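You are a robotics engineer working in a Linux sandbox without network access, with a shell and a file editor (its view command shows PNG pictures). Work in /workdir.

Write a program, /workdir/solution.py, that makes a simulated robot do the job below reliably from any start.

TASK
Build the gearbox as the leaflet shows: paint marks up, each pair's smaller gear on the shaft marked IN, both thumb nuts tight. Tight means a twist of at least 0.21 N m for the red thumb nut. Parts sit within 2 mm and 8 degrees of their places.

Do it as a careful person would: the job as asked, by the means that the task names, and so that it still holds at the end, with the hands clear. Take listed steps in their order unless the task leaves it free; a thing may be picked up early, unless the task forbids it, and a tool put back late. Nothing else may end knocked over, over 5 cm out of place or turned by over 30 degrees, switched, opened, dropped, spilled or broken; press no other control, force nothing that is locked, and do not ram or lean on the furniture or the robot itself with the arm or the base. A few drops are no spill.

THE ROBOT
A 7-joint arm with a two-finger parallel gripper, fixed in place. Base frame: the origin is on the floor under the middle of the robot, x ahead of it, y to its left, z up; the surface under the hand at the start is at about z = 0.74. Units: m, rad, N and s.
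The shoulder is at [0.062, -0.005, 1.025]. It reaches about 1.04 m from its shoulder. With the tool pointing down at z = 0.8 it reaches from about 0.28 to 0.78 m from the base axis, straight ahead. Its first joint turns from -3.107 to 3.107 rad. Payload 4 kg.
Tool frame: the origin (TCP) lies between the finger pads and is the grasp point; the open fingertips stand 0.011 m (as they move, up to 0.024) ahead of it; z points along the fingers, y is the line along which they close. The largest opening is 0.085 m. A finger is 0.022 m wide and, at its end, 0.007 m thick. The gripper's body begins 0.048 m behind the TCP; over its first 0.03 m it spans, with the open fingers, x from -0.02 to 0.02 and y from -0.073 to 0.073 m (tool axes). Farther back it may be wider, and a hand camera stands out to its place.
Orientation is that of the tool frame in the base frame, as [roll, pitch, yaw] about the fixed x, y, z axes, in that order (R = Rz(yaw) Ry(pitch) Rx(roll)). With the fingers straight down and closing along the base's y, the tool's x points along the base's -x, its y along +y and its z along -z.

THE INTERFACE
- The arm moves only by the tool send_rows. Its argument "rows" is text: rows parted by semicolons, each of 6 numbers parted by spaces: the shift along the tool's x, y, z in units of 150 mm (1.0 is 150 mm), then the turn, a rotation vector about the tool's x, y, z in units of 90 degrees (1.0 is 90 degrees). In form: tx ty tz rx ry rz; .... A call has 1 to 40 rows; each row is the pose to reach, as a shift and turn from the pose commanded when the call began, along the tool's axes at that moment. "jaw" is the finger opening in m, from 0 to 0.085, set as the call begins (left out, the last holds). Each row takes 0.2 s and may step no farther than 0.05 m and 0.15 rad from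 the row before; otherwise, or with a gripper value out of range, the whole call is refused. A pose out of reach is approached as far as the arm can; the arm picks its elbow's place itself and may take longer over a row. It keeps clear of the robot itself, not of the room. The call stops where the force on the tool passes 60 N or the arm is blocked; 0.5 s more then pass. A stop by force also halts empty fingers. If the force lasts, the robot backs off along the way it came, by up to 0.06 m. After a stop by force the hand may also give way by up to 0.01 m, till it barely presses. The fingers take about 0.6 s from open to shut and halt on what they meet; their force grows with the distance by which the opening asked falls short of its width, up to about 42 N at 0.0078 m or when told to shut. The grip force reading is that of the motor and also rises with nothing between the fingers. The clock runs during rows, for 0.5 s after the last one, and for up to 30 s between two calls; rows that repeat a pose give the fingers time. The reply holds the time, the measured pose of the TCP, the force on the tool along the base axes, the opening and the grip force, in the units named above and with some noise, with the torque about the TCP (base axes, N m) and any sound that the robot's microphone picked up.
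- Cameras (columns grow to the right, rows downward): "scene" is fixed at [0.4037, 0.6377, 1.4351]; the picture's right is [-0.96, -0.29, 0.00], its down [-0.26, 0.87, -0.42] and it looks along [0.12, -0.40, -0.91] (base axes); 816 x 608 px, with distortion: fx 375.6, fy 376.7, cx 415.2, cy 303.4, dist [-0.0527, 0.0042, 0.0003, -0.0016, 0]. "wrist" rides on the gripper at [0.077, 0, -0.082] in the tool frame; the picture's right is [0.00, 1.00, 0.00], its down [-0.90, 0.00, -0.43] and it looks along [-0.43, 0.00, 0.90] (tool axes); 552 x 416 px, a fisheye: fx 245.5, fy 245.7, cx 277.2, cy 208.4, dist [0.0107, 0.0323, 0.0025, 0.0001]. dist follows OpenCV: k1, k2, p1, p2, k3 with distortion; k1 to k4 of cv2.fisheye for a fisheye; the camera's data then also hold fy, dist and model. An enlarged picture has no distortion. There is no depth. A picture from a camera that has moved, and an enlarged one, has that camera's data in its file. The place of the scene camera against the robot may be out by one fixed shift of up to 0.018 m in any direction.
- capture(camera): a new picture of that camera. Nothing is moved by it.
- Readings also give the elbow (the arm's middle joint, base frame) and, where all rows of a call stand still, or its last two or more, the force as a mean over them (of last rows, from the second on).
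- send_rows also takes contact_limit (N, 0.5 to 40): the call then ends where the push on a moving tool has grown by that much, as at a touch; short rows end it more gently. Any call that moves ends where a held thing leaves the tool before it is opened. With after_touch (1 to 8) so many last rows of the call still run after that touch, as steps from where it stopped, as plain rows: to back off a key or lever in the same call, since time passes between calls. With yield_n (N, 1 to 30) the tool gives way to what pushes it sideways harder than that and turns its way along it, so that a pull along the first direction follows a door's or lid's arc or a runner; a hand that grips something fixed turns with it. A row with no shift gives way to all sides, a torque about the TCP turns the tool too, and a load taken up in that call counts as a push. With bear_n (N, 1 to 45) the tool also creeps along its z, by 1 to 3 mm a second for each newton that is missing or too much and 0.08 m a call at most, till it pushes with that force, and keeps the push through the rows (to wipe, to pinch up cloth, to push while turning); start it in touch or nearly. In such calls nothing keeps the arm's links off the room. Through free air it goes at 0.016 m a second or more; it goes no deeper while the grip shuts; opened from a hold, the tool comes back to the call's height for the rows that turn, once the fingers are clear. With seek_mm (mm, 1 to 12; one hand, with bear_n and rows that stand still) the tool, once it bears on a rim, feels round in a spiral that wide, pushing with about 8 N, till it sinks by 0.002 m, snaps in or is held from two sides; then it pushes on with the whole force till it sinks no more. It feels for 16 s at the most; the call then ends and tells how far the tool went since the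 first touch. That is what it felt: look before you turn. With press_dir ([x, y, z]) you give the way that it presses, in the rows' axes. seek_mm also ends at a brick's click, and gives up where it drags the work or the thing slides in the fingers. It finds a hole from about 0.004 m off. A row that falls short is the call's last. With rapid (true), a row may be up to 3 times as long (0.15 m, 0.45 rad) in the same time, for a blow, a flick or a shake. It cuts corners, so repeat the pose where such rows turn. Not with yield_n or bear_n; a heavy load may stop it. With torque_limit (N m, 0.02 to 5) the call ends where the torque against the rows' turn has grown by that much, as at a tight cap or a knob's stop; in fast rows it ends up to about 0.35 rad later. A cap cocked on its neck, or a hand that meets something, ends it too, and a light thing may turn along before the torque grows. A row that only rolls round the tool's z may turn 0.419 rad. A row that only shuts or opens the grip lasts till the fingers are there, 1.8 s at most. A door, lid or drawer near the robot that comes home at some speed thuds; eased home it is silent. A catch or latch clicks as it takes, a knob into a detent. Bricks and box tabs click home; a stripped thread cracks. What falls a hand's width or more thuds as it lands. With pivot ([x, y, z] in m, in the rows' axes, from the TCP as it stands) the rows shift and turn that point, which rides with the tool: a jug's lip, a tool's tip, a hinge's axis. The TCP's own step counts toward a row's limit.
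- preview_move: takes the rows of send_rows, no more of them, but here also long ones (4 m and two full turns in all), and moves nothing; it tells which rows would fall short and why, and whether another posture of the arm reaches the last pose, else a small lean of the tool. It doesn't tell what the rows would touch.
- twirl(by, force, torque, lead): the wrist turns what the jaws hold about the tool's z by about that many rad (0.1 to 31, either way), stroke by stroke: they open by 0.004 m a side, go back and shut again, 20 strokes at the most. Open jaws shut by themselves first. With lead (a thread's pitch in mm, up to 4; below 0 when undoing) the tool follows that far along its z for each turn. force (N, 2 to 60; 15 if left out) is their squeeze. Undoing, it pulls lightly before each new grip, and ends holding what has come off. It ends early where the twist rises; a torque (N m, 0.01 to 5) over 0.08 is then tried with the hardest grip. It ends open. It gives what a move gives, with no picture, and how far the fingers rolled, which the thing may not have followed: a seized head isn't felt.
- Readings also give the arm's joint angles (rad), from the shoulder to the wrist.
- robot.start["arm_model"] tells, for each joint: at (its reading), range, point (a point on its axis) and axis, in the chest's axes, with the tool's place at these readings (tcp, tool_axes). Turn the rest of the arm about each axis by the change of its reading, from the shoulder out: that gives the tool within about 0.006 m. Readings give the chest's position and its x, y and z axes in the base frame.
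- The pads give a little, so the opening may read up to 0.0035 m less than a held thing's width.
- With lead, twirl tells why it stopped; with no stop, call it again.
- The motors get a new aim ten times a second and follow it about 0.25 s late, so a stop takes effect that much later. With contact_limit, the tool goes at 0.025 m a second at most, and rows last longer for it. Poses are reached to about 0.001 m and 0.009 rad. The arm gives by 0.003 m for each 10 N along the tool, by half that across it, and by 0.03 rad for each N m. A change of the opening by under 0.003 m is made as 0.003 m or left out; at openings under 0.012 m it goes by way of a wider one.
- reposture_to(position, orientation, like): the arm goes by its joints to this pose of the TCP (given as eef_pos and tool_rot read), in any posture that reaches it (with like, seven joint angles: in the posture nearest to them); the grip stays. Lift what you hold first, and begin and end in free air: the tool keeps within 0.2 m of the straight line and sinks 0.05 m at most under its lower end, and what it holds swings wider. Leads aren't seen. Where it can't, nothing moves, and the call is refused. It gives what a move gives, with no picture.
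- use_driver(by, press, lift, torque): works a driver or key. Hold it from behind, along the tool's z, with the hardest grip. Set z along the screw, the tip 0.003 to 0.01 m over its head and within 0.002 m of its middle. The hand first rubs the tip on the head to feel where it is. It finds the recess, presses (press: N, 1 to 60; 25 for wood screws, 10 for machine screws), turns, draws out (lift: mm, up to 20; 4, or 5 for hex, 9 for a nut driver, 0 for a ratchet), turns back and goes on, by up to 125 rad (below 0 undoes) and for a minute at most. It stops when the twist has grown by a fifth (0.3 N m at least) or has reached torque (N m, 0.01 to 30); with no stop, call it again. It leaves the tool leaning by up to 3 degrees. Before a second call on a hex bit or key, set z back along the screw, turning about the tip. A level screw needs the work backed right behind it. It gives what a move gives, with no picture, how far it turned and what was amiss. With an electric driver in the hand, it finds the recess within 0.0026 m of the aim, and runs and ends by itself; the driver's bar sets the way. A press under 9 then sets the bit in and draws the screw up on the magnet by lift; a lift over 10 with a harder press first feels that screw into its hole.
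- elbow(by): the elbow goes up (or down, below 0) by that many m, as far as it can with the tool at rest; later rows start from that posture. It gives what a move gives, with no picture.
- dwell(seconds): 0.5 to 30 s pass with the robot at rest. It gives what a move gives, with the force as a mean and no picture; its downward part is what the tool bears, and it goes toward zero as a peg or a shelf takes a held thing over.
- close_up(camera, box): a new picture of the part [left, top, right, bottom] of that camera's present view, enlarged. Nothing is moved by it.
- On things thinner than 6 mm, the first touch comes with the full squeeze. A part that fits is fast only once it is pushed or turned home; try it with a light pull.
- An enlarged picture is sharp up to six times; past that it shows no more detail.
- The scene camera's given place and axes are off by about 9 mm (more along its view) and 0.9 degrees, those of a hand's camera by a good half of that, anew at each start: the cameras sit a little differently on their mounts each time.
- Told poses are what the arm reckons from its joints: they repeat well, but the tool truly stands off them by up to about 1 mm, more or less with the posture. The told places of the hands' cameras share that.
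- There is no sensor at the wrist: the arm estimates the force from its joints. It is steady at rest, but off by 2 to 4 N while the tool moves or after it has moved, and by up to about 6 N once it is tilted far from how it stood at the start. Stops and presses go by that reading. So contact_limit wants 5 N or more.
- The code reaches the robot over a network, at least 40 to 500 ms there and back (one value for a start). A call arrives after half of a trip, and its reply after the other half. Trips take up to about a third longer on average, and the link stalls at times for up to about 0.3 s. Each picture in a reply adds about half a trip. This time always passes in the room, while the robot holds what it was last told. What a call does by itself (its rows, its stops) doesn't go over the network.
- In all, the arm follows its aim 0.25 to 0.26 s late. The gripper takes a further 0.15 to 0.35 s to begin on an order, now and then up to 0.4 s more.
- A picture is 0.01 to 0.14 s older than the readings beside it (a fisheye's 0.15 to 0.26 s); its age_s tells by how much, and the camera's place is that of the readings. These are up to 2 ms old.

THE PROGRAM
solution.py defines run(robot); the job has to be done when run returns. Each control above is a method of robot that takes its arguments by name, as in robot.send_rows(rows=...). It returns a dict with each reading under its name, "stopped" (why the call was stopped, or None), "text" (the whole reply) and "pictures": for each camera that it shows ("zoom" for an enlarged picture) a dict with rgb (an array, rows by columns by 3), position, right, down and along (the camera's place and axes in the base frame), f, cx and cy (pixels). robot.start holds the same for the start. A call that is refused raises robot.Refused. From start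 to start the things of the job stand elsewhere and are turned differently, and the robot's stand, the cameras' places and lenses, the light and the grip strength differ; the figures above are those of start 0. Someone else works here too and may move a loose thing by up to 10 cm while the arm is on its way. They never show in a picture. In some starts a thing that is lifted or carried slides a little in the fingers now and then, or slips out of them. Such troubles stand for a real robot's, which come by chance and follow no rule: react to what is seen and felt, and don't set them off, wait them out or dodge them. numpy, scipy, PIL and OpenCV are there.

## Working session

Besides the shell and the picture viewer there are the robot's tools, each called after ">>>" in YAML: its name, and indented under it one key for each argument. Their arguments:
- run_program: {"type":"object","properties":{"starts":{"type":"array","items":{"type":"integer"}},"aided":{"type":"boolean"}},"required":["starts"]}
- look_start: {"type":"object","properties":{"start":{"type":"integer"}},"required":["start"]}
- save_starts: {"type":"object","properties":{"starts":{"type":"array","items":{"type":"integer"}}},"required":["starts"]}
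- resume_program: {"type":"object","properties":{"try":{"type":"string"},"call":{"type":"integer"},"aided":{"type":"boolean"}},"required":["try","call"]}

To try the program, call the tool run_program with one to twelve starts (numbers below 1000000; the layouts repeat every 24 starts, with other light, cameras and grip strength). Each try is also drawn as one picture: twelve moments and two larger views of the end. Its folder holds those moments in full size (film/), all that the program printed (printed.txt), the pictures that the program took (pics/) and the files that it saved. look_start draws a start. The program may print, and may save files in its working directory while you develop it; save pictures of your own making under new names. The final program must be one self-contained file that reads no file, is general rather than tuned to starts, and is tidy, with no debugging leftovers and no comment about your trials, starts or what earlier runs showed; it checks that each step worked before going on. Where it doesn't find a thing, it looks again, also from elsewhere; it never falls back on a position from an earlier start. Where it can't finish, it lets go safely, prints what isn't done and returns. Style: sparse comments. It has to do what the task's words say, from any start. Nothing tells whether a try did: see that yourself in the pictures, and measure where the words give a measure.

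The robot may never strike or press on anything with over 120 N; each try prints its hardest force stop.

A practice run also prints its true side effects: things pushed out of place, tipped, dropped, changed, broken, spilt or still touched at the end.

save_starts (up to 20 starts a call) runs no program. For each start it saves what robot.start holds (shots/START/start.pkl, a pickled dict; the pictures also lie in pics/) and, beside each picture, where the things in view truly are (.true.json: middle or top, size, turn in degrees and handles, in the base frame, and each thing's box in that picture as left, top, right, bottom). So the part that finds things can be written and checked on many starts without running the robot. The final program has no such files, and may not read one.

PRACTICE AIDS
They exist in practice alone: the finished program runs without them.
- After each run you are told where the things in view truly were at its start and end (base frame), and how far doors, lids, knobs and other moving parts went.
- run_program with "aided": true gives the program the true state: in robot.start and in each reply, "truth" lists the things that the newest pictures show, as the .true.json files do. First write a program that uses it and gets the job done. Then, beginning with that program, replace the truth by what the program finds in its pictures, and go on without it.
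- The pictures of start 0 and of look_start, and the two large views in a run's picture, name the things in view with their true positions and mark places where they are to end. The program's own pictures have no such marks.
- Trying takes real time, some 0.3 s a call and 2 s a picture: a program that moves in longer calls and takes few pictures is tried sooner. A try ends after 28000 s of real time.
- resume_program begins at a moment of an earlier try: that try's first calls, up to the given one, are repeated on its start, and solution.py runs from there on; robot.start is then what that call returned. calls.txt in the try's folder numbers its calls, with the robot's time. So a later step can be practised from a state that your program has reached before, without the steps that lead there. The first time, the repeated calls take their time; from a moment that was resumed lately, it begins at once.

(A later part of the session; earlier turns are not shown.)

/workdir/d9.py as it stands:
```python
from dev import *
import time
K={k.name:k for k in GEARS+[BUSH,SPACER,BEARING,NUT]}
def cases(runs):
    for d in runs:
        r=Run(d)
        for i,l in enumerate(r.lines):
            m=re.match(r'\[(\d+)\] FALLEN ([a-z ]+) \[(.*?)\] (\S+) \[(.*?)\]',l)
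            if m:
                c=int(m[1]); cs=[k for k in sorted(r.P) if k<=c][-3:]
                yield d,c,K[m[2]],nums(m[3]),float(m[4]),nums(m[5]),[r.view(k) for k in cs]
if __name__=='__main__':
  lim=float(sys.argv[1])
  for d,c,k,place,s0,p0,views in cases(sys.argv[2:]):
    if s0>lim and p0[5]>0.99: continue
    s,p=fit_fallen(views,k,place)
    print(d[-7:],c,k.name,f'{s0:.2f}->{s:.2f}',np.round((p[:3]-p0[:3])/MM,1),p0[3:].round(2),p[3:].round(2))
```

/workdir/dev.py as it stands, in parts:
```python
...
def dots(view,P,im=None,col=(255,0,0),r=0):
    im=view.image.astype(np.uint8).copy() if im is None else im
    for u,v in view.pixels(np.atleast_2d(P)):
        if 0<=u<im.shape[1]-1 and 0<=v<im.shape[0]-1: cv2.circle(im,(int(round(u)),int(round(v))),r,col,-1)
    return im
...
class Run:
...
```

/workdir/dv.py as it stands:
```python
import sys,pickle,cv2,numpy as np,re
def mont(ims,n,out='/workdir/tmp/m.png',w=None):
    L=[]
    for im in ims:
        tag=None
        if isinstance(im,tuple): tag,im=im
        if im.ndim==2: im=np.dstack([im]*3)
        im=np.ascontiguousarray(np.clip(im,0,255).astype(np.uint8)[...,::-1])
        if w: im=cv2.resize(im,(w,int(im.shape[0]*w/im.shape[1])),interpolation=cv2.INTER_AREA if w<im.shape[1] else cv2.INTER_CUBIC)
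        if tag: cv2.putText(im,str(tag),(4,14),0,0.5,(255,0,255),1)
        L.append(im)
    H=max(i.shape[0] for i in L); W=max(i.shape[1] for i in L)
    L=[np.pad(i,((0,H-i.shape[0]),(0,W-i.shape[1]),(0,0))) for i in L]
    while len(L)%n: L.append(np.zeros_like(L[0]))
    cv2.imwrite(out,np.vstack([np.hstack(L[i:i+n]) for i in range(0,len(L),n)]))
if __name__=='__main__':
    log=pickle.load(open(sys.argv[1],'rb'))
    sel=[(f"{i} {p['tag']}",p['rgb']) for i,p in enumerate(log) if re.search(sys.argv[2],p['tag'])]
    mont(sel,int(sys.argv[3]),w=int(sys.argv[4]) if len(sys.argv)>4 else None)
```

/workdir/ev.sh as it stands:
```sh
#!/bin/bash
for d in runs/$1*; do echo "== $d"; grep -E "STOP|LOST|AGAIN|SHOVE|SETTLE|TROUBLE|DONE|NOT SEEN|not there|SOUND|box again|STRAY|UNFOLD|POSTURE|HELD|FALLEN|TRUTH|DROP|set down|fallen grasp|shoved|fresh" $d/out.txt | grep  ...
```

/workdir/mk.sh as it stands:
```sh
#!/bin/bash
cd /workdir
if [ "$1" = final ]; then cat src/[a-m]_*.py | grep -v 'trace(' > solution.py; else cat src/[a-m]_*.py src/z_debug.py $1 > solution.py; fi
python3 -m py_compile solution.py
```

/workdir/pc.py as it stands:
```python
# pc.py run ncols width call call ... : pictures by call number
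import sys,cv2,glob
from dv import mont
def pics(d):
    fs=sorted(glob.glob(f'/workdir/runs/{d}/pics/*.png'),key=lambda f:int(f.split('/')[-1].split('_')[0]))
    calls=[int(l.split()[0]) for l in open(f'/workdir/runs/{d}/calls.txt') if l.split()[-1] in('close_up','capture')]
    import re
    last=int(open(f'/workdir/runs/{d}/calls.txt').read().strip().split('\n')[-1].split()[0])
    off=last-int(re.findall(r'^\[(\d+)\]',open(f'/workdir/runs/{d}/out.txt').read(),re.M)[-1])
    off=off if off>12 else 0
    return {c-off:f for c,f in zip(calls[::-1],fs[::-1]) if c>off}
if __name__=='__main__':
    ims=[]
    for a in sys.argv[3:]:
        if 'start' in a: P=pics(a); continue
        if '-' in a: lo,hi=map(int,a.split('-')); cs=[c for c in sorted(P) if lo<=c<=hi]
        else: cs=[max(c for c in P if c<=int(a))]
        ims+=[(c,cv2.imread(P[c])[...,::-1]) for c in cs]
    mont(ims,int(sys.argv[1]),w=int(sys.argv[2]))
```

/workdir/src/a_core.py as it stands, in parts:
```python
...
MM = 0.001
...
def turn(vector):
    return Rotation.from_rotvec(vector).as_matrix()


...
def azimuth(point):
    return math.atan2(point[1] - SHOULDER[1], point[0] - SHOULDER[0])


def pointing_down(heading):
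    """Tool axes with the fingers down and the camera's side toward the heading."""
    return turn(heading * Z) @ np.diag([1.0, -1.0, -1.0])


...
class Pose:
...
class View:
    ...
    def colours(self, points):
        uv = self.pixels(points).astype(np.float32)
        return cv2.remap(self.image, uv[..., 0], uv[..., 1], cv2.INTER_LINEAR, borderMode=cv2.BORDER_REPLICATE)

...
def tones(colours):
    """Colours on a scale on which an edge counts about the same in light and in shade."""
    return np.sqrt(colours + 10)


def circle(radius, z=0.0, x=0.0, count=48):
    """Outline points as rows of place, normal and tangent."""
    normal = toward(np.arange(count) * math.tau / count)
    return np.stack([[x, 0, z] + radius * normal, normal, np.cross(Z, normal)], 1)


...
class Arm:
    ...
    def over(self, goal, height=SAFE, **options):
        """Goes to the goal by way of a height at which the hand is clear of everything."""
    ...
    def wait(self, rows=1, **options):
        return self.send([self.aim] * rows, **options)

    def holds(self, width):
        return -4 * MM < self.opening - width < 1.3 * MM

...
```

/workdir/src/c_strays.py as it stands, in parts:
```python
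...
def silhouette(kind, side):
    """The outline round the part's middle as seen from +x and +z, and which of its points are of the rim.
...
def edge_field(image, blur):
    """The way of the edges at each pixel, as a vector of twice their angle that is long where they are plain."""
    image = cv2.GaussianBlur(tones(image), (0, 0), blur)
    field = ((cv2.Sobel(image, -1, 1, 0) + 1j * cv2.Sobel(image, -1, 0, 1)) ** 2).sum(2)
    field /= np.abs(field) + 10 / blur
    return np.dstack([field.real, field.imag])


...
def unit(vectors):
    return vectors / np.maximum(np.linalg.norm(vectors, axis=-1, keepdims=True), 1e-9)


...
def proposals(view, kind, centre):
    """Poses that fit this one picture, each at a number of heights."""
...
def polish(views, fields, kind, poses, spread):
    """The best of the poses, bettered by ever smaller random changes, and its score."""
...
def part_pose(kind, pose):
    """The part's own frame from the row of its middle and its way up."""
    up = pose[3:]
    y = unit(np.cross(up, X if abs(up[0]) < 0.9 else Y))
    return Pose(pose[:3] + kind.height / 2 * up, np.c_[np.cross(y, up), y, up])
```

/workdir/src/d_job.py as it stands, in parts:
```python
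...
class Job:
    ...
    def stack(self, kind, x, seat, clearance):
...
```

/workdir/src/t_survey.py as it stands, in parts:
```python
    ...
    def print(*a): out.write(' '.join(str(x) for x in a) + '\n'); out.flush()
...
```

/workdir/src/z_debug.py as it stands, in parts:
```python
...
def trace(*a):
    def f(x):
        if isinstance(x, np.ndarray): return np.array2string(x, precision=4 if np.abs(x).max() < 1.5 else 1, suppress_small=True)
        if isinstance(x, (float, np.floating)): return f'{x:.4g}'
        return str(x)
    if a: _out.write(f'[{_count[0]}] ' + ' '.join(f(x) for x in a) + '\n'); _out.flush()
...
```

```bash
cd /workdir && cat > src/t_drop.py <<'EOF'
import random
_rng = random.Random()
_send = Arm.send
_carry = Job.carry
DROP = {'bronze bush': .7, 'black spacer': 1, 'ball bearing': 1, 'thumb nut': 1}
GEAR_DROP, TUMBLE, LATE = 0.35, 0.5, 0.8
_budget = [None]
_put = Job.put_on
def _put_on(self, kind, *a, **k):
    _budget[0] = _rng.random() < DROP.get(kind.name, GEAR_DROP)
    return _put(self, kind, *a, **k)
Job.put_on = _put_on
def _faulty(self, goal, load, width, then=()):
    arm = self.arm
    if not then or not _budget[0]:
        return _carry(self, goal, load, width, then)
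    _budget[0] = False
    if _rng.random() < TUMBLE:
        spot = self.box([_rng.uniform(-.08, .08), _rng.uniform(-.13, -.09), _rng.uniform(.04, .06)])
        tool = Pose(spot, pointing_down(azimuth(spot) + _rng.choice((-1.5, 1.5))) @ turn(_rng.uniform(.9, 1.25) * Y))
        arm.over(tool)
        trace('DROP tumble')
        arm.wait(3, jaw=width + .02); arm.wait(1, jaw=width - .01)
        return False
    def send(poses, **o):
        arm.send = lambda *a, **k: _send(arm, *a, **k)
        n = len(poses)
        k = _rng.randint(n - 7, n - 3) if _rng.random() < LATE else _rng.randint(1, n - 8)
        k = max(k, 1)
        _send(arm, poses[:k])
        if not arm.holds(width): return False
        trace('DROP at', k, n)
        _send(arm, poses[k:k + 1], jaw=min(0.085, width + 0.012))
        _send(arm, [arm.aim], jaw=width - 0.01)
        return False
    arm.send = send
    return _carry(self, goal, load, width, then)
Job.carry = _faulty
_ff = Job.find_fallen
def _find(self, kind, near):
    r = _ff(self, kind, near)
    T = self.arm.robot.capture(camera='wrist').get('truth', [])
    trace('TRUTH', [(t['centre'], t['tilt']) for t in T if all(w in t['name'] for w in kind.name.split())])
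    return r
Job.find_fallen = _find
def _run(robot, _inner=_run):
    _rng.seed(round(robot.start['eef_pos'][0] * 1e4) + round(robot.start['pictures']['wrist']['f'] * 100))
    _inner(robot)
EOF
./mk.sh src/t_drop.py
```

```text
(no output)
```

>>> run_program:
  starts: [4,6]
  aided: true

```text
start 4: the program ran to its end; ended at 805 s after 441 calls; force stops 0; side effects: none; picture: runs/029_start4/film.png
truly, at the start (base frame, m): gearbox end plate middle [0.613, 0.303, 0.806], turned -47.0 degrees; bronze bush middle [0.668, 0.067, 0.748], turned -45.0 degrees; bronze bush middle [0.787, 0.014, 0.748], turned -154.0 degrees; small red marked gear middle [0.347, 0.37, 0.75], turned -151.0 degrees; large red marked gear middle [0.502, 0.611, 0.746], turned -84.0 degrees; small yellow marked gear middle [0.206, 0.409, 0.746], turned -123.0 degrees; large yellow marked gear middle [0.445, 0.403, 0.75], turned -45.0 degrees; small green marked gear middle [0.396, 0.34, 0.75], turned -45.0 degrees; large green marked gear middle [0.318, 0.53, 0.75], turned -45.0 degrees; small blue marked gear middle [0.286, 0.419, 0.75], turned -90.0 degrees; large blue marked gear middle [0.418, 0.55, 0.75], turned 87.0 degrees; white marked gear middle [0.274, 0.336, 0.746], turned -71.0 degrees; white marked gear middle [0.517, 0.438, 0.75], turned -134.0 degrees; black spacer middle [0.711, 0.025, 0.75], turned -45.0 degrees; black spacer middle [0.783, 0.086, 0.75], turned 89.0 degrees; bearing plate middle [0.841, 0.113, 0.758], turned -45.0 degrees
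truly, at the end (base frame, m): gearbox end plate middle [0.613, 0.303, 0.806], turned -47.0 degrees; bronze bush middle [0.599, 0.318, 0.768], turned 113.0 degrees; small red marked gear middle [0.599, 0.318, 0.779], turned -111.0 degrees; large red marked gear middle [0.627, 0.289, 0.779], turned 15.0 degrees; small yellow marked gear middle [0.507, 0.236, 0.746], turned 82.0 degrees; large yellow marked gear middle [0.445, 0.403, 0.75], turned -45.0 degrees; small green marked gear middle [0.396, 0.34, 0.75], turned -45.0 degrees; large green marked gear middle [0.318, 0.53, 0.75], turned -45.0 degrees; small blue marked gear middle [0.286, 0.419, 0.75], turned -90.0 degrees; large blue marked gear middle [0.418, 0.55, 0.75], turned 87.0 degrees; white marked gear middle [0.274, 0.336, 0.746], turned -71.0 degrees; white marked gear middle [0.517, 0.438, 0.75], turned -134.0 degrees; black spacer middle [0.711, 0.025, 0.75], turned -45.0 degrees; black spacer middle [0.783, 0.086, 0.75], turned 89.0 degrees; bearing plate middle [0.841, 0.113, 0.758], turned -45.0 degrees; small ball bearing middle [0.753, -0.017, 0.75], turned -45.0 degrees
Not done: no small yellow gear was found

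start 6: the program ran to its end; ended at 884 s after 493 calls; force stops 0; side effects: none; picture: runs/029_start6/film.png
truly, at the start (base frame, m): gearbox end plate middle [0.527, 0.342, 0.806], turned -59.0 degrees; bronze bush middle [0.562, 0.103, 0.748], turned -45.0 degrees; bronze bush middle [0.771, 0.047, 0.748], turned 37.0 degrees; small red marked gear middle [0.156, 0.384, 0.746], turned 135.0 degrees; large red marked gear middle [0.378, 0.637, 0.746], turned -53.0 degrees; small yellow marked gear middle [0.09, 0.46, 0.746], turned -137.0 degrees; large yellow marked gear middle [0.339, 0.439, 0.75], turned -45.0 degrees; small green marked gear middle [0.29, 0.375, 0.75], turned -45.0 degrees; large green marked gear middle [0.143, 0.523, 0.75], turned -77.0 degrees; small blue marked gear middle [0.225, 0.419, 0.75], turned -49.0 degrees; large blue marked gear middle [0.283, 0.589, 0.75], turned 87.0 degrees; white marked gear middle [0.276, 0.502, 0.75], turned -45.0 degrees; white marked gear middle [0.397, 0.497, 0.75], turned -45.0 degrees; black spacer middle [0.605, 0.061, 0.75], turned -45.0 degrees; black spacer middle [0.884, -0.006, 0.746], turned -94.0 degrees; bearing plate middle [0.752, 0.215, 0.76], turned -136.0 degrees
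truly, at the end (base frame, m): gearbox end plate middle [0.527, 0.342, 0.806], turned -59.0 degrees; bronze bush middle [0.516, 0.358, 0.768], turned -36.0 degrees; small red marked gear middle [0.517, 0.359, 0.779], turned -115.0 degrees; large red marked gear middle [0.537, 0.324, 0.779], turned -146.0 degrees; small yellow marked gear middle [0.517, 0.359, 0.791], turned -130.0 degrees; large yellow marked gear middle [0.537, 0.325, 0.791], turned -165.0 degrees; small green marked gear middle [0.517, 0.359, 0.803], turned -26.0 degrees; large green marked gear middle [0.537, 0.325, 0.803], turned -58.0 degrees; small blue marked gear middle [0.516, 0.359, 0.815], turned -106.0 degrees; large blue marked gear middle [0.167, 0.113, 0.052], turned 98.0 degrees; white marked gear middle [0.276, 0.502, 0.75], turned -45.0 degrees; white marked gear middle [0.397, 0.497, 0.75], turned -45.0 degrees; black spacer middle [0.605, 0.061, 0.75], turned -45.0 degrees; black spacer middle [0.884, -0.006, 0.746], turned -94.0 degrees; bearing plate middle [0.752, 0.215, 0.76], turned -136.0 degrees; small ball bearing middle [0.647, 0.018, 0.75], turned -45.0 degrees
Not done: no large blue gear was found
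```

```bash
cd /workdir && ./ev.sh 029 | grep -vE "fresh [0-9]" | cut -c1-160
```

```text
== runs/029_start4
[52] DROP tumble
[54] LOST bronze bush [0.5646 0.2004 0.7934] [  43.2 -104.2   40.2] 0.0093
[57]  fresh [0.492]
[63] FALLEN bronze bush [0.5517 0.2363 0.758 ] 0.7497 [ 0.5501  0.2322  0.7466  0.074  -0.0435  0.9963] [ 10.  -93.3  -6.7]
[64] TRUTH [([0.552, 0.233, 0.744], 0), ([0.787, 0.014, 0.748], 0)]
[86]  box again [-0.1121  0.3265  0.    ] 0.0003438 0.7025 0.6993
[92] AGAIN bronze bush
[96] not there bronze bush [0.7859 0.0138 0.751 ]
[108] DROP tumble
[110] LOST bronze bush [0.5183 0.2313 0.8023] [ -10.8 -117.6   49.1] 0.0099
[113]  fresh [0.4684]
[119] FALLEN bronze bush [0.5454 0.1847 0.758 ] 0.7294 [ 0.5503  0.1845  0.7461  0.0993 -0.0384  0.9943] [  45.3 -125.8   -7.1]
[120] TRUTH [([0.599, 0.318, 0.768], 0), ([0.553, 0.185, 0.744], 180)]
[156] DROP at 13 18
[157] SOUND heard: thud
[159] LOST large red gear [0.5859 0.282  0.9069] [ -2.2 -33.5 153.7] 0.0471
[168]  fresh [0.167]
[174] FALLEN large red gear [0.5943 0.2861 0.758 ] 0.6705 [ 0.5871  0.2767  0.7707 -0.0049 -0.0128  0.9999] [  2.5 -36.3  17.5]
[175] TRUTH [([0.588, 0.277, 0.77], 0)]
[175]  fallen grasp 2.171 30 0.63 0.0666
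[181]  set down 0.6096 [ 0.1 -0.1 -2.1] 0.0567 [-0.318, 1.127, -0.766, 1.504, 0.126, 0.862, 1.772] None
[185]  fresh [0.3084]
[191] FALLEN large red gear [0.5119 0.2127 0.758 ] 0.6982 [ 0.5157  0.2136  0.748   0.018  -0.0082  0.9998] [   0.4 -131.5   -5.2]
[192] TRUTH [([0.517, 0.215, 0.746], 0)]
[214] DROP at 9 15
[217] LOST small yellow gear [0.5143 0.3049 0.9087] [-67.6 -70.6 155.5] 0.0223
[220]  fresh [0.285]
[226] FALLEN small yellow gear [0.5148 0.3041 0.758 ] 0.3586 [ 0.5436  0.298   0.7477 -0.694  -0.7141  0.0917] [-42.7 -53.8  -5.5]
[227] TRUTH [([0.517, 0.306, 0.752], 139)]
[227] SHOVE small yellow gear [ 0.5436  0.298   0.7477 -0.694  -0.7141  0.0917] [-0.0156 -0.0156  0.    ] 0.6
[230]  shoved [-15.3 -16.1 -23.8] [1.8 0.9 3.7] None
[233]  fresh [0.2779]
[239] FALLEN small yellow gear [0.5088 0.3031 0.758 ] 0.698 [ 0.5091  0.3021  0.7472  0.0637 -0.0333 -0.9974] [-69.1 -76.4  -6.1]
[240] TRUTH [([0.51, 0.303, 0.746], 180)]
[240]  fallen grasp 0.7662 15 1 0.0414
[246]  set down -2.163 [ 0.3 -0.  -1.9] 0.0313 [1.136, 1.058, 0.522, 1.485, 0.246, 0.946, 1.042] None
[250]  fresh [0.4238]
[256] FALLEN small yellow gear [0.5234 0.1937 0.758 ] 0.6884 [ 0.5265  0.1935  0.7471  0.075   0.0413 -0.9963] [  22.5 -137.2   -6.2]
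[257] TRUTH [([0.528, 0.194, 0.746], 180)]
[257]  fallen grasp 0.1473 -45 1 0.0414
[263]  set down -2.193 [-0.2267 -0.1652  0.267 ] 0.0313 [0.023, 1.007, -0.012, 1.471, -0.716, 1.108, -0.681] stopped in row 10: the force on the tool changed by
[267]  fresh [0.4238]
[273] FALLEN small yellow gear [0.5019 0.2337 0.758 ] 0.7011 [ 0.5048  0.2352  0.7474  0.0669 -0.0069 -0.9977] [ -22.9 -124.9   -5.9]
[274] TRUTH [([0.506, 0.236, 0.746], 180)]
[274]  fallen grasp 0.1739 -50 1 0.0414
[280]  set down -2.204 [ 0.2976 -0.2302  0.4348] 0.0316 [-0.293, 1.115, -0.611, 1.449, -0.127, 0.944, -1.127] stopped in row 10: the force on the tool changed b
[284]  fresh [0.4303]
[284] UNFOLD [-0.613, 0.143, -1.108, 1.82, 0.164, 1.061, -0.154]
[293] FALLEN small yellow gear [0.5084 0.2377 0.758 ] 0.6986 [ 0.5115  0.2388  0.7475  0.0734  0.0023 -0.9973] [ -20.9 -117.5   -5.7]
[294] TRUTH [([0.513, 0.24, 0.746], 180)]
[294]  fallen grasp 0.2085 -50 1 0.0414
[300]  set down -2.204 [ 0.1189  0.0573 -0.533 ] 0.0316 [-0.215, 1.072, -0.447, 1.457, -0.316, 0.965, -0.976] stopped in row 10: the force on the tool changed b
[304]  fresh [0.4293]
[310] FALLEN small yellow gear [0.5074 0.2377 0.758 ] 0.7108 [ 0.51    0.2388  0.7473  0.0178  0.024  -0.9996] [ -22.  -118.6   -6. ]
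[311] TRUTH [([0.511, 0.24, 0.746], 180)]
[311]  fallen grasp 0.2096 -50 1 0.0414
[317]  set down -2.145 [ 0.5924 -0.0429  0.6924] 0.0316 [-0.403, 1.211, -0.857, 1.45, 0.168, 0.941, -1.354] stopped in row 10: the force on the tool changed by 
[320] POSTURE [-0.794, 0.396, -1.569, 1.817, 0.504, 1.168, -0.511] 1.416
[321]  fresh [0.4299]
[321] UNFOLD [-0.794, 0.396, -1.569, 1.817, 0.504, 1.168, -0.511]
[322] POSTURE [-0.819, 0.393, -1.609, 1.778, 0.494, 1.215, -0.501] 1.416
[330] FALLEN small yellow gear [0.5069 0.2357 0.758 ] 0.6468 [ 0.5094  0.2369  0.7482  0.0496 -0.026  -0.9984] [ -21.  -120.4   -5. ]
[331] TRUTH [([0.511, 0.238, 0.746], 180)]
[331]  fallen grasp 0.1997 -55 1 0.0414
[337]  set down -2.196 [0.2144 0.4902 0.0518] 0.0316 [-0.162, 1.045, -0.351, 1.461, -0.412, 0.986, -0.906] stopped in row 10: the force on the tool changed by a
[341]  fresh [0.4259]
[347] FALLEN small yellow gear [0.5004 0.2347 0.758 ] 0.6822 [ 0.5033  0.2363  0.7477  0.0774  0.059  -0.9953] [ -24.7 -125.3   -5.6]
[348] TRUTH [([0.504, 0.237, 0.746], 180)]
[348]  fallen grasp 0.176 -50 1 0.0414
[354]  set down -2.195 [ 0.084  -0.1114  0.267 ] 0.0316 [-0.389, 1.194, -0.817, 1.454, 0.119, 0.93, -1.312] stopped in row 10: the force on the tool changed by 
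[357] POSTURE [-0.789, 0.353, -1.52, 1.815, 0.454, 1.143, -0.459] 1.422
[358]  fresh [0.4317]
[358] UNFOLD [-0.789, 0.353, -1.52, 1.815, 0.454, 1.143, -0.459]
[359] POSTURE [-0.813, 0.34, -1.546, 1.773, 0.433, 1.189, -0.438] 1.424
[367] FALLEN small yellow gear [0.5059 0.2357 0.758 ] 0.7089 [ 0.5086  0.2369  0.7476  0.0092 -0.0236 -0.9997] [ -21.5 -120.9   -5.7]
[368] TRUTH [([0.51, 0.238, 0.746], 180)]
[368]  fallen grasp 0.1963 -50 1 0.0414
[374]  set down -2.156 [0.2008 0.1679 0.067 ] 0.0316 [-0.215, 1.066, -0.445, 1.461, -0.316, 0.962, -0.979] stopped in row 10: the force on the tool changed by a
[378]  fresh [0.4208]
[384] FALLEN small yellow gear [0.5014 0.2342 0.758 ] 0.6914 [ 0.5045  0.2349  0.7475  0.0563 -0.0362 -0.9978] [ -22.8 -125.3   -5.7]
[385] TRUTH [([0.506, 0.236, 0.746], 180)]
[385]  fallen grasp 0.1704 -50 1 0.0414
[391]  set down -2.208 [ 0.262 -0.728  0.167] 0.0313 [-0.422, 1.232, -0.895, 1.45, 0.213, 0.941, -1.381] stopped in row 10: the force on the tool changed by as 
[394] POSTURE [-0.768, 0.44, -1.6, 1.808, 0.555, 1.201, -0.567] 1.408
[395] UNFOLD [-0.768, 0.44, -1.6, 1.808, 0.555, 1.201, -0.567]
[396] POSTURE [-0.784, 0.436, -1.632, 1.766, 0.545, 1.25, -0.559] 1.409
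[440] TROUBLE no small yellow gear was found
== runs/029_start6
[53] DROP at 11 18
[54] SOUND heard: thud
[56] LOST bronze bush [0.4789 0.2586 0.8725] [ 45.3 -83.6 119.5] 0.0097
[59]  fresh [0.4872]
[65] FALLEN bronze bush [0.4782 0.2664 0.758 ] 0.7626 [ 0.4775  0.2633  0.7459  0.1123 -0.002   0.9937] [ 40.5 -82.4  -7.1]
[66] TRUTH [([0.562, 0.103, 0.748], 0), ([0.478, 0.265, 0.744], 0)]
[76] UNFOLD [1.388, 1.199, 1.15, 1.1, -0.428, 1.353, -1.566]
[87] AGAIN bronze bush
[91] not there bronze bush [0.5622 0.1016 0.751 ]
[103] DROP at 9 12
[104] SOUND heard: thud
[106] LOST bronze bush [0.5369 0.324  0.9026] [ 19.6  -0.1 149.6] 0.0097
[121] DROP tumble
[123] LOST small red gear [0.4308 0.2849 0.8028] [  -2.2 -111.    49.8] 0.0191
[124] POSTURE [-0.51, 1.403, -1.304, 1.513, 0.073, 1.14, 1.703] 1.101
[124] UNFOLD [-0.51, 1.403, -1.304, 1.513, 0.073, 1.14, 1.703]
[125] POSTURE [-0.52, 1.199, -1.428, 1.442, -0.061, 1.264, 1.555] 1.183
[129]  fresh [0.4846]
[135] FALLEN small red gear [0.4105 0.3097 0.758 ] 0.7846 [ 0.4127  0.3121  0.7478 -0.0346 -0.0696  0.997 ] [ -34.9 -112.3   -5.2]
[136] TRUTH [([0.413, 0.313, 0.746], 0)]
[158] DROP at 12 16
[161] LOST large red gear [0.5368 0.3233 0.9054] [ 20.2  -0.5 152.4] 0.0477
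[170]  fresh [0.1159]
[176] FALLEN large red gear [0.4577 0.2954 0.758 ] 0.6115 [ 0.4592  0.2893  0.7501  0.1896  0.0994 -0.9768] [  8.8 -84.5  -2.9]
[177] TRUTH [([0.459, 0.29, 0.749], 167)]
[177]  fallen grasp 1.583 -30 1 0.0666
[178] POSTURE [0.796, 0.986, -0.412, 2.34, 2.154, 1.361, -3.058] 1.259
[179] POSTURE [0.759, 1.059, -0.454, 2.327, 2.182, 1.429, -3.058] 1.233
[180] POSTURE [0.735, 1.131, -0.476, 2.314, 2.211, 1.492, -3.065] 1.206
[181] POSTURE [0.735, 1.131, -0.476, 2.314, 2.211, 1.492, -3.065] 1.206
[183]  set down -2.342 [ 0.4  0.5 -1.8] 0.0571 [-0.414, 1.395, -1.258, 1.651, 0.682, 0.988, -1.761] stopped in row 10: the force on the tool changed by as much 
[185] UNFOLD [-0.424, 1.325, -1.297, 1.653, 0.621, 1.028, -1.77]
[186] POSTURE [-0.428, 1.002, -1.573, 1.368, 0.347, 1.454, -1.88] 1.257
[187] POSTURE [-0.038, 0.878, -1.613, 1.29, 0.899, 1.784, -0.721] 1.299
[190]  fresh [0.1536]
[196] FALLEN large red gear [0.422  0.2782 0.758 ] 0.3992 [ 0.4191  0.2744  0.769  -0.5239  0.8518 -0.0023] [   0.6 -126.5   16. ]
[197] TRUTH [([0.419, 0.275, 0.769], 90)]
[197]  fallen grasp 0.2226 85 0 0.0666
[203]  set down 1.573 [ 0.1 -0.  -3.2] 0.0567 [-0.401, 1.407, -0.981, 1.515, 0.133, 1.016, 1.937] None
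[205] UNFOLD [-0.415, 1.335, -1.016, 1.538, 0.101, 1.045, 1.899]
[210]  fresh [0.3002]
[216] FALLEN large red gear [0.413  0.2692 0.758 ] 0.7124 [ 0.4175  0.2703  0.7467 -0.0032  0.0077  1.    ] [   3.3 -129.9   -6.3]
[217] TRUTH [([0.417, 0.272, 0.746], 0)]
[239] DROP at 19 23
[240] SOUND heard: thud
[242] LOST small yellow gear [0.5167 0.358  0.9077] [-19.9   0.4 154.7] 0.0225
[251]  fresh [0.4429]
[257] FALLEN small yellow gear [0.6312 0.3849 0.758 ] 0.7303 [ 0.6368  0.3868  0.7475 -0.0511 -0.031   0.9982] [ 17.9 117.9  -5.5]
[258] TRUTH [([0.636, 0.388, 0.746], 0)]
[280] DROP tumble
[282] LOST large yellow gear [0.423  0.2876 0.8063] [  -8.6 -116.3   53.3] 0.0441
[285]  fresh [0.3344]
[291] FALLEN large yellow gear [0.453  0.2502 0.758 ] 0.6936 [0.4586 0.2503 0.7476 0.0044 0.0063 1.    ] [  41.7 -105.3   -5.5]
[292] TRUTH [([0.459, 0.252, 0.746], 0)]
[328]  box again [-0.1017  0.1522  0.    ] -0.0002309 0.7108 0.8082
[352] DROP at 7 14
[355] LOST small blue gear [0.4149 0.3679 0.8721] [-81.3 -81.6 119.1] 0.0296
[358]  fresh [0.3306 0.1028]
[364] FALLEN small blue gear [0.4168 0.3605 0.758 ] 0.6831 [ 0.4154  0.3619  0.7468 -0.0168  0.0291  0.9994] [-75.9 -84.3  -6.2]
[365] TRUTH [([0.415, 0.363, 0.746], 0)]
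[387] DROP at 11 16
[389] SOUND heard: thud
[390] LOST large blue gear [0.4953 0.3258 0.9057] [ -3.5 -34.8 152.7] 0.0372
[399]  fresh [0.0797]
[405] FALLEN large blue gear [0.6463 0.3965 0.758 ] 0.2368 [0.6621 0.3827 0.7395 0.6718 0.6593 0.3376] [ 34.7 137.2 -13.6]
[407]  fresh [0.3077]
[409]  fresh [0.0724]
[421]  fresh [0.0981]
[424] UNFOLD [-0.105, -0.216, -0.785, 2.534, 0.171, 0.422, -0.726]
[428] POSTURE [-2.009, 0.77, -1.932, 2.527, 1.038, 0.733, -0.527] 1.331
[429] UNFOLD [-2.009, 0.77, -1.932, 2.527, 1.038, 0.733, -0.527]
[430] POSTURE [-2.136, 0.801, -2.386, 2.149, 0.639, 1.229, -0.311] 1.321
[434] FALLEN large blue gear [0.3828 0.0331 0.758 ] 0.09943 [0.4049 0.0425 0.7399 0.5972 0.5521 0.5818] [ 191.4 -259.4  -13.1]
[445] TRUTH [([0.167, 0.113, 0.052], 0)]
[487] UNFOLD [-1.134, 0.351, -1.004, 1.632, 0.375, 1.14, -0.339]
[492] TROUBLE no large blue gear was found
```

```bash
cd /workdir && sed -n '/^\[8[0-9]\]/,/^\[10[5-9]\]/p' runs/029_start4/out.txt | cut -c1-150 | head -30; sed -n '/^\[8[0-9]\]/,/^\[10[0-9]\]/p' runs/029_start6/out.txt | cut -c1-150 | head -30; sed -n 255,268p runs/029_start4/calls.txt; python3 pc.py 3 420 029_start4 222-226 88-97
```

```text
[86]  box again [-0.1121  0.3265  0.    ] 0.0003438 0.7025 0.6993
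[88]  watch [-0.1243 -0.5374  0.    ] 0.0002046 0.8072
[90] grasp bronze bush [0.7859 0.0138 0.751 ] 0.3685 -30 0.06 0.029
[92]  fit [0.7857 0.0138 0.7507] [-0.0003  0.0015  0.    ] 0.02083
[92] AGAIN bronze bush
[96] not there bronze bush [0.7859 0.0138 0.751 ]
[102] grasp bronze bush [0.8689 0.0101 0.751 ] 0.8225 -15 0.33 0.029
[104]  fit [0.8684 0.01   0.7532] [0.0084 0.0306 0.0001] 0.5938
[106]  down [-0.4385  0.0077 -1.206 ] None [2.4 0.2 1.7]
[81]  seat bronze bush [-0.0482 -0.5636 -0.5   ] 0.7152 [142.8 106.5  42.9]
[83]  watch [-0.0731 -0.1575  0.    ] -0.001643 0.8072
[85] grasp bronze bush [0.5622 0.1016 0.751 ] 0.1318 -55 0 0.029
[87]  fit [0.5624 0.1015 0.7543] [-0.0005  0.0228  0.    ] 0.3854
[87] AGAIN bronze bush
[91] not there bronze bush [0.5622 0.1016 0.751 ]
[97] grasp bronze bush [0.605  0.1567 0.751 ] 0.1828 -70 0 0.029
[99]  fit [0.6053 0.1565 0.7561] [-0.0062 -0.0121 -0.    ] 0.8229
[101]  down [-0.2744 -0.305  -0.4046] None [0.1 0.5 3. ]
255 435.6 s send_rows
256 435.7 s close_up
257 440.9 s capture
258 445.5 s send_rows
259 446.4 s send_rows
260 448.2 s send_rows
261 449.3 s send_rows
262 453.3 s send_rows
263 456.0 s send_rows
264 457.4 s send_rows
265 458.3 s send_rows
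266 463.3 s send_rows
267 463.4 s close_up
268 466.0 s send_rows
```

View /workdir/tmp/m.png

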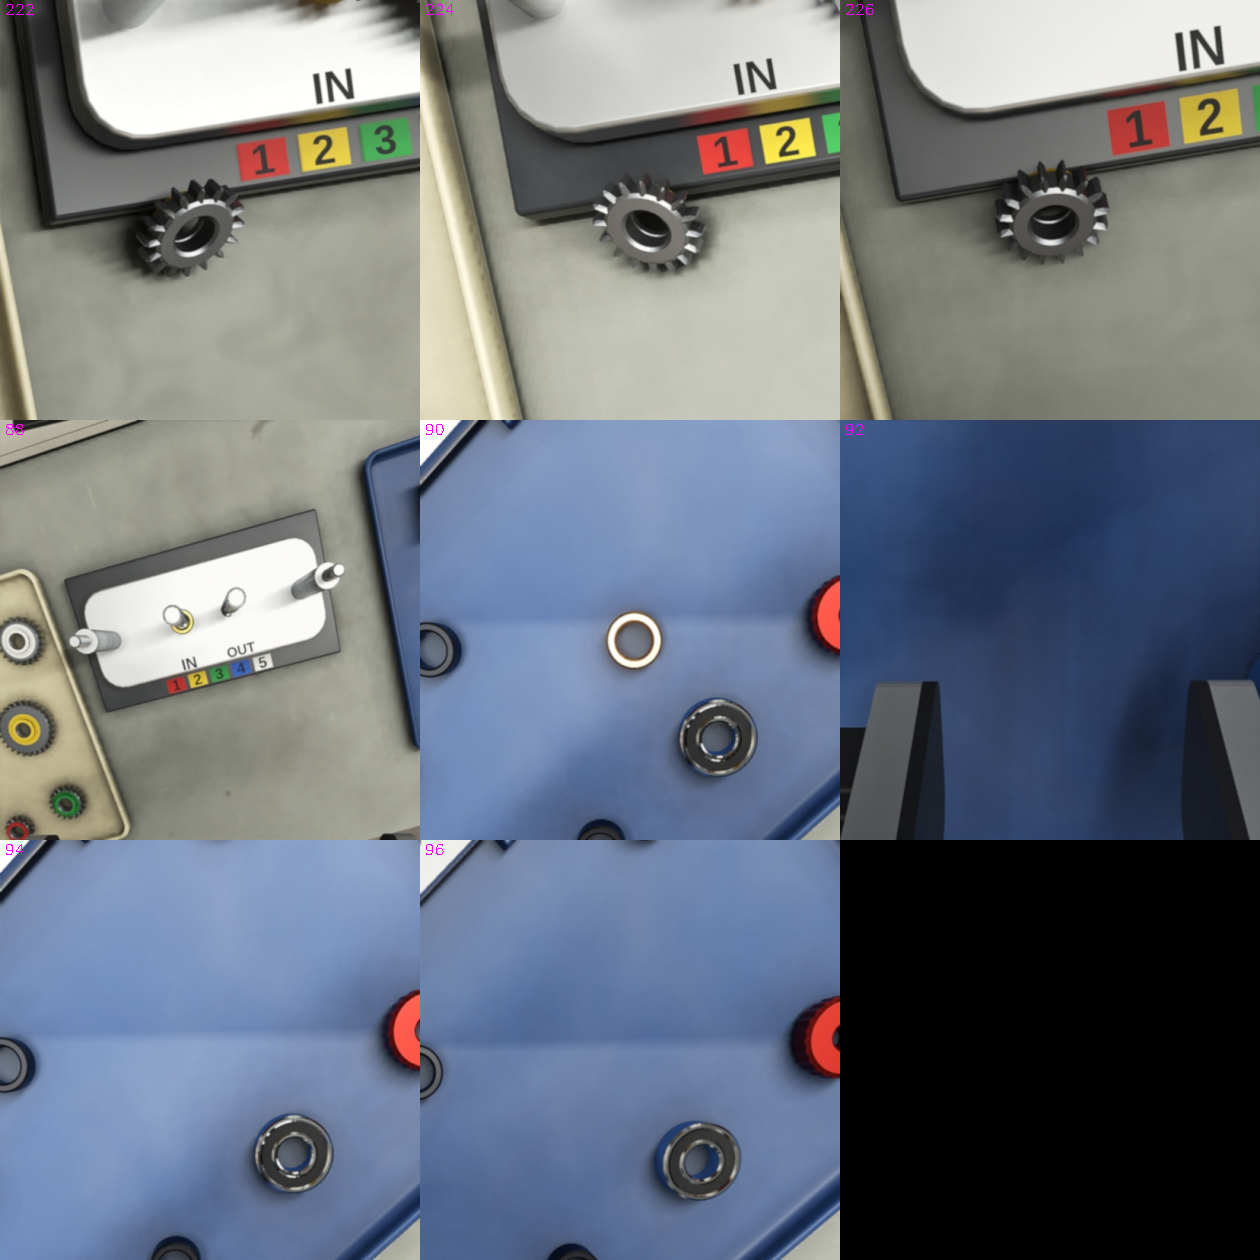

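```bash
cd /workdir && cat > tmp/t1.py <<'EOF'
from d9 import *
for d,c,k,place,s0,p0,views in cases(['029_start4']):
    if c!=226: continue
    r=Run(d); n=-r.box.R[:,1]*math.sin(math.radians(41))*-1+Z*math.cos(math.radians(139))
    print(n)
    fine=[edge_field(v.image,0.35*MM*v.lens['f']/math.dist(v.eye.p,place)) for v in views]
    coarse=[edge_field(v.image,0.6*MM*v.lens['f']/math.dist(v.eye.p,place)) for v in views]
    s,p=polish(views,coarse,k,np.array([[.516,.305,.753,*n]]),k.radius/8); print(s,p)
    s,p=polish(views,fine,k,np.array([p]),k.radius/15); print(s,p)
    for v in views:
        P=np.array(proposals(v,k,place))[::22]
        print(np.histogram(P[:,5],np.linspace(-1,1,9))[0], (P[:,3:]@p[3:]).max())
    ims=[]
    for v in views:
        sight=unit(v.eye.p-p[:3]); side=1 if sight@p[3:]>0 else -1; z=p[3:]*side; y=unit(np.cross(z,sight)); ax=np.stack([np.cross(y,z),y,z])
        ims.append((0,dots(v,p[:3]+silhouette(k,side)[0][:,0]@ax,r=1)))
    mont(ims,3,w=450)
EOF
PYTHONPATH=. python3 tmp/t1.py
```

```text
Traceback (most recent call last):
  File "/workdir/tmp/t1.py", line 1, in <module>
    from d9 import *
  File "/workdir/d9.py", line 1, in <module>
    from dev import *
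  File "/workdir/dev.py", line 2, in <module>
    for f in sorted(glob.glob('/workdir/src/[a-m]_*.py')): exec(compile(open(f).read(),f,'exec'))
                                                           ~~~~^^^^^^^^^^^^^^^^^^^^^^^^^^^^^^^^^^
  File "/workdir/src/a_core.py", line 6, in <module>
    import cv2
ModuleNotFoundError: No module named 'cv2'
```

View /workdir/tmp/m.png

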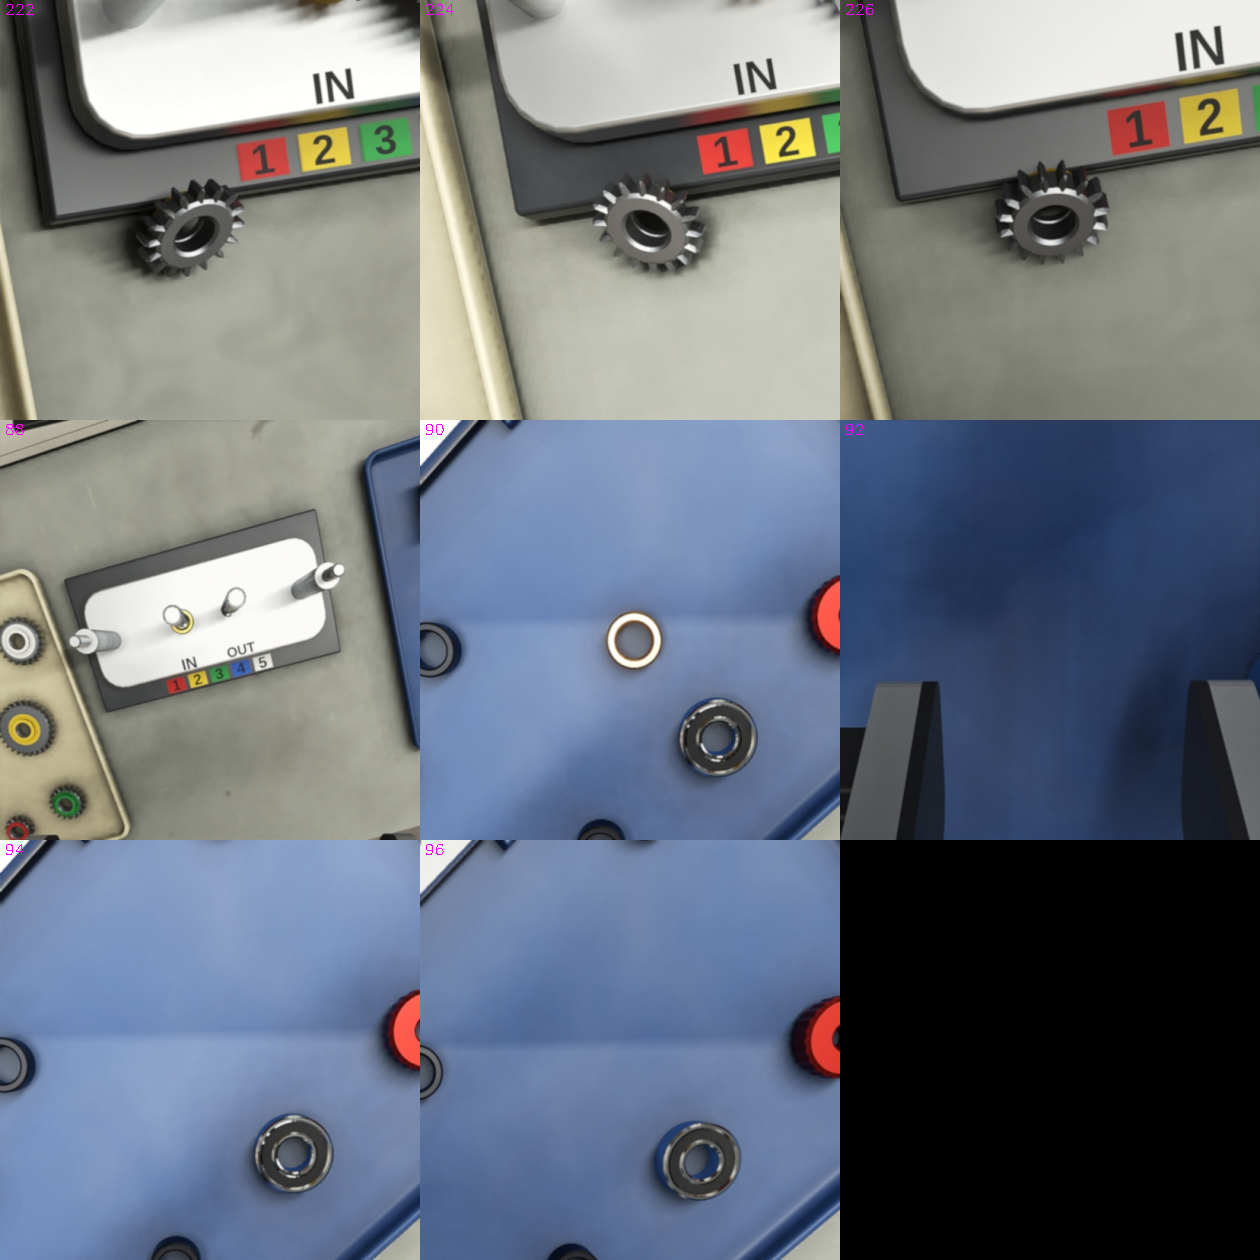

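```bash
cd /workdir && cp tmp/t1.py t1.py && python3 t1.py
```

```text
[ 0.482   0.4451 -0.7547]
0.3635148553589784 [ 0.5162  0.3048  0.7532  0.4694  0.3506 -0.8104]
0.3601707374327954 [ 0.515   0.3042  0.7537  0.3311  0.3504 -0.8762]
[26 16  9 13 19 17 21 29] 0.9963099504359272
[35 23  5  6 12  6 24 39] 0.9955201227049634
[50 13  3  8 12  4  8 52] 0.9977010935478394
```

View /workdir/tmp/m.png

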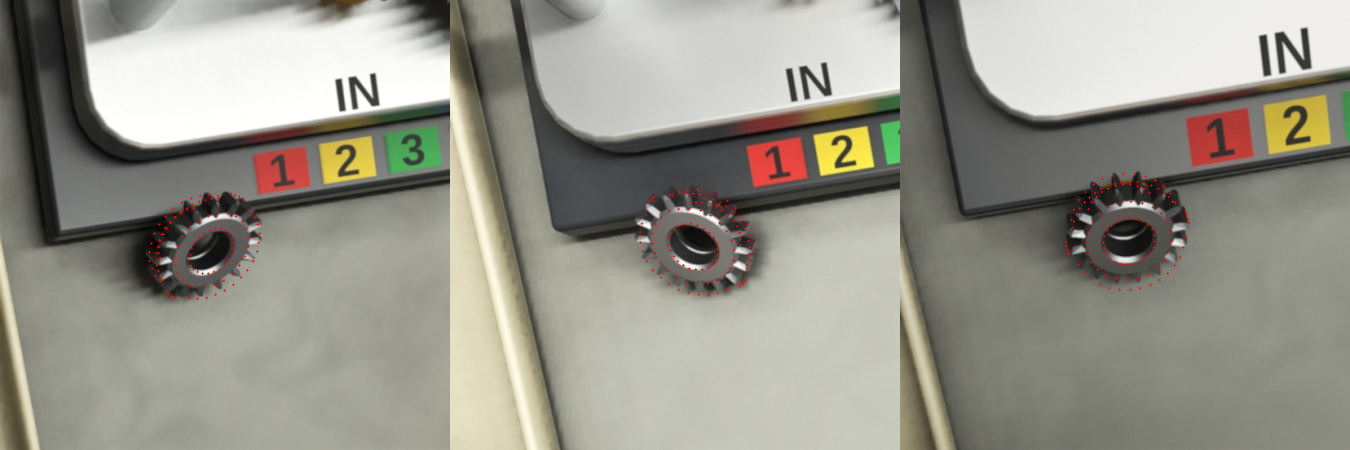

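```bash
cd /workdir && cat > t1.py <<'EOF'
from d9 import *
for d,c,k,place,s0,p0,views in cases(['029_start4','028_start10','029_start6']):
    if p0[5]>-0.97 or c in (293,310,330,347,367,384): continue
    for v in views[1:]:
        P=part_pose(k,p0*[1,1,1,-1,-1,-1])
        rs=np.arange(4.5,k.radius/MM+1,.25)
        prof=np.array([tones(v.colours(P(circle(r*MM)[None,:,0])))[0] for r in rs])
        g=np.linalg.norm(np.gradient(prof,axis=0),axis=2).mean(1)
        pk=[(float(rs[i]),round(float(g[i]),2)) for i in range(1,len(g)-1) if g[i]>g[i-1] and g[i]>g[i+1] and g[i]>.15]
        print(c,k.name,0.9*k.teeth-3.3,pk)
EOF
python3 t1.py
```

```text
239 small yellow gear 11.100000000000001 [(6.25, 0.87), (7.25, 1.89), (11.25, 1.38), (12.5, 0.57), (13.75, 0.3), (15.0, 0.44), (16.0, 0.58)]
239 small yellow gear 11.100000000000001 [(5.0, 0.28), (7.25, 3.74), (11.25, 3.75), (13.5, 0.24), (15.75, 0.61)]
256 small yellow gear 11.100000000000001 [(6.25, 1.74), (11.5, 1.64), (13.5, 0.28), (15.0, 0.45), (16.5, 0.25)]
256 small yellow gear 11.100000000000001 [(5.75, 0.61), (6.75, 2.02), (7.5, 2.01), (11.0, 1.99), (11.5, 2.03), (12.5, 0.35), (14.5, 0.36), (15.75, 0.52)]
273 small yellow gear 11.100000000000001 [(6.0, 1.01), (7.0, 1.92), (11.25, 1.45), (15.0, 0.4), (15.75, 0.44)]
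273 small yellow gear 11.100000000000001 [(5.25, 0.47), (6.25, 0.83), (7.25, 3.8), (11.25, 3.71), (14.75, 0.69)]
598 white gear 16.5 [(6.75, 1.39), (16.5, 1.28), (20.5, 0.59)]
598 white gear 16.5 [(6.75, 3.04), (16.75, 2.58), (17.75, 1.37), (20.75, 0.54), (21.5, 0.48)]
176 large red gear 23.7 [(6.0, 1.1), (6.75, 1.34), (24.25, 0.94), (27.0, 0.41), (28.0, 0.62)]
176 large red gear 23.7 [(5.25, 0.37), (6.75, 1.72), (23.5, 1.03), (24.25, 1.13), (28.0, 0.63), (29.0, 0.49)]
```

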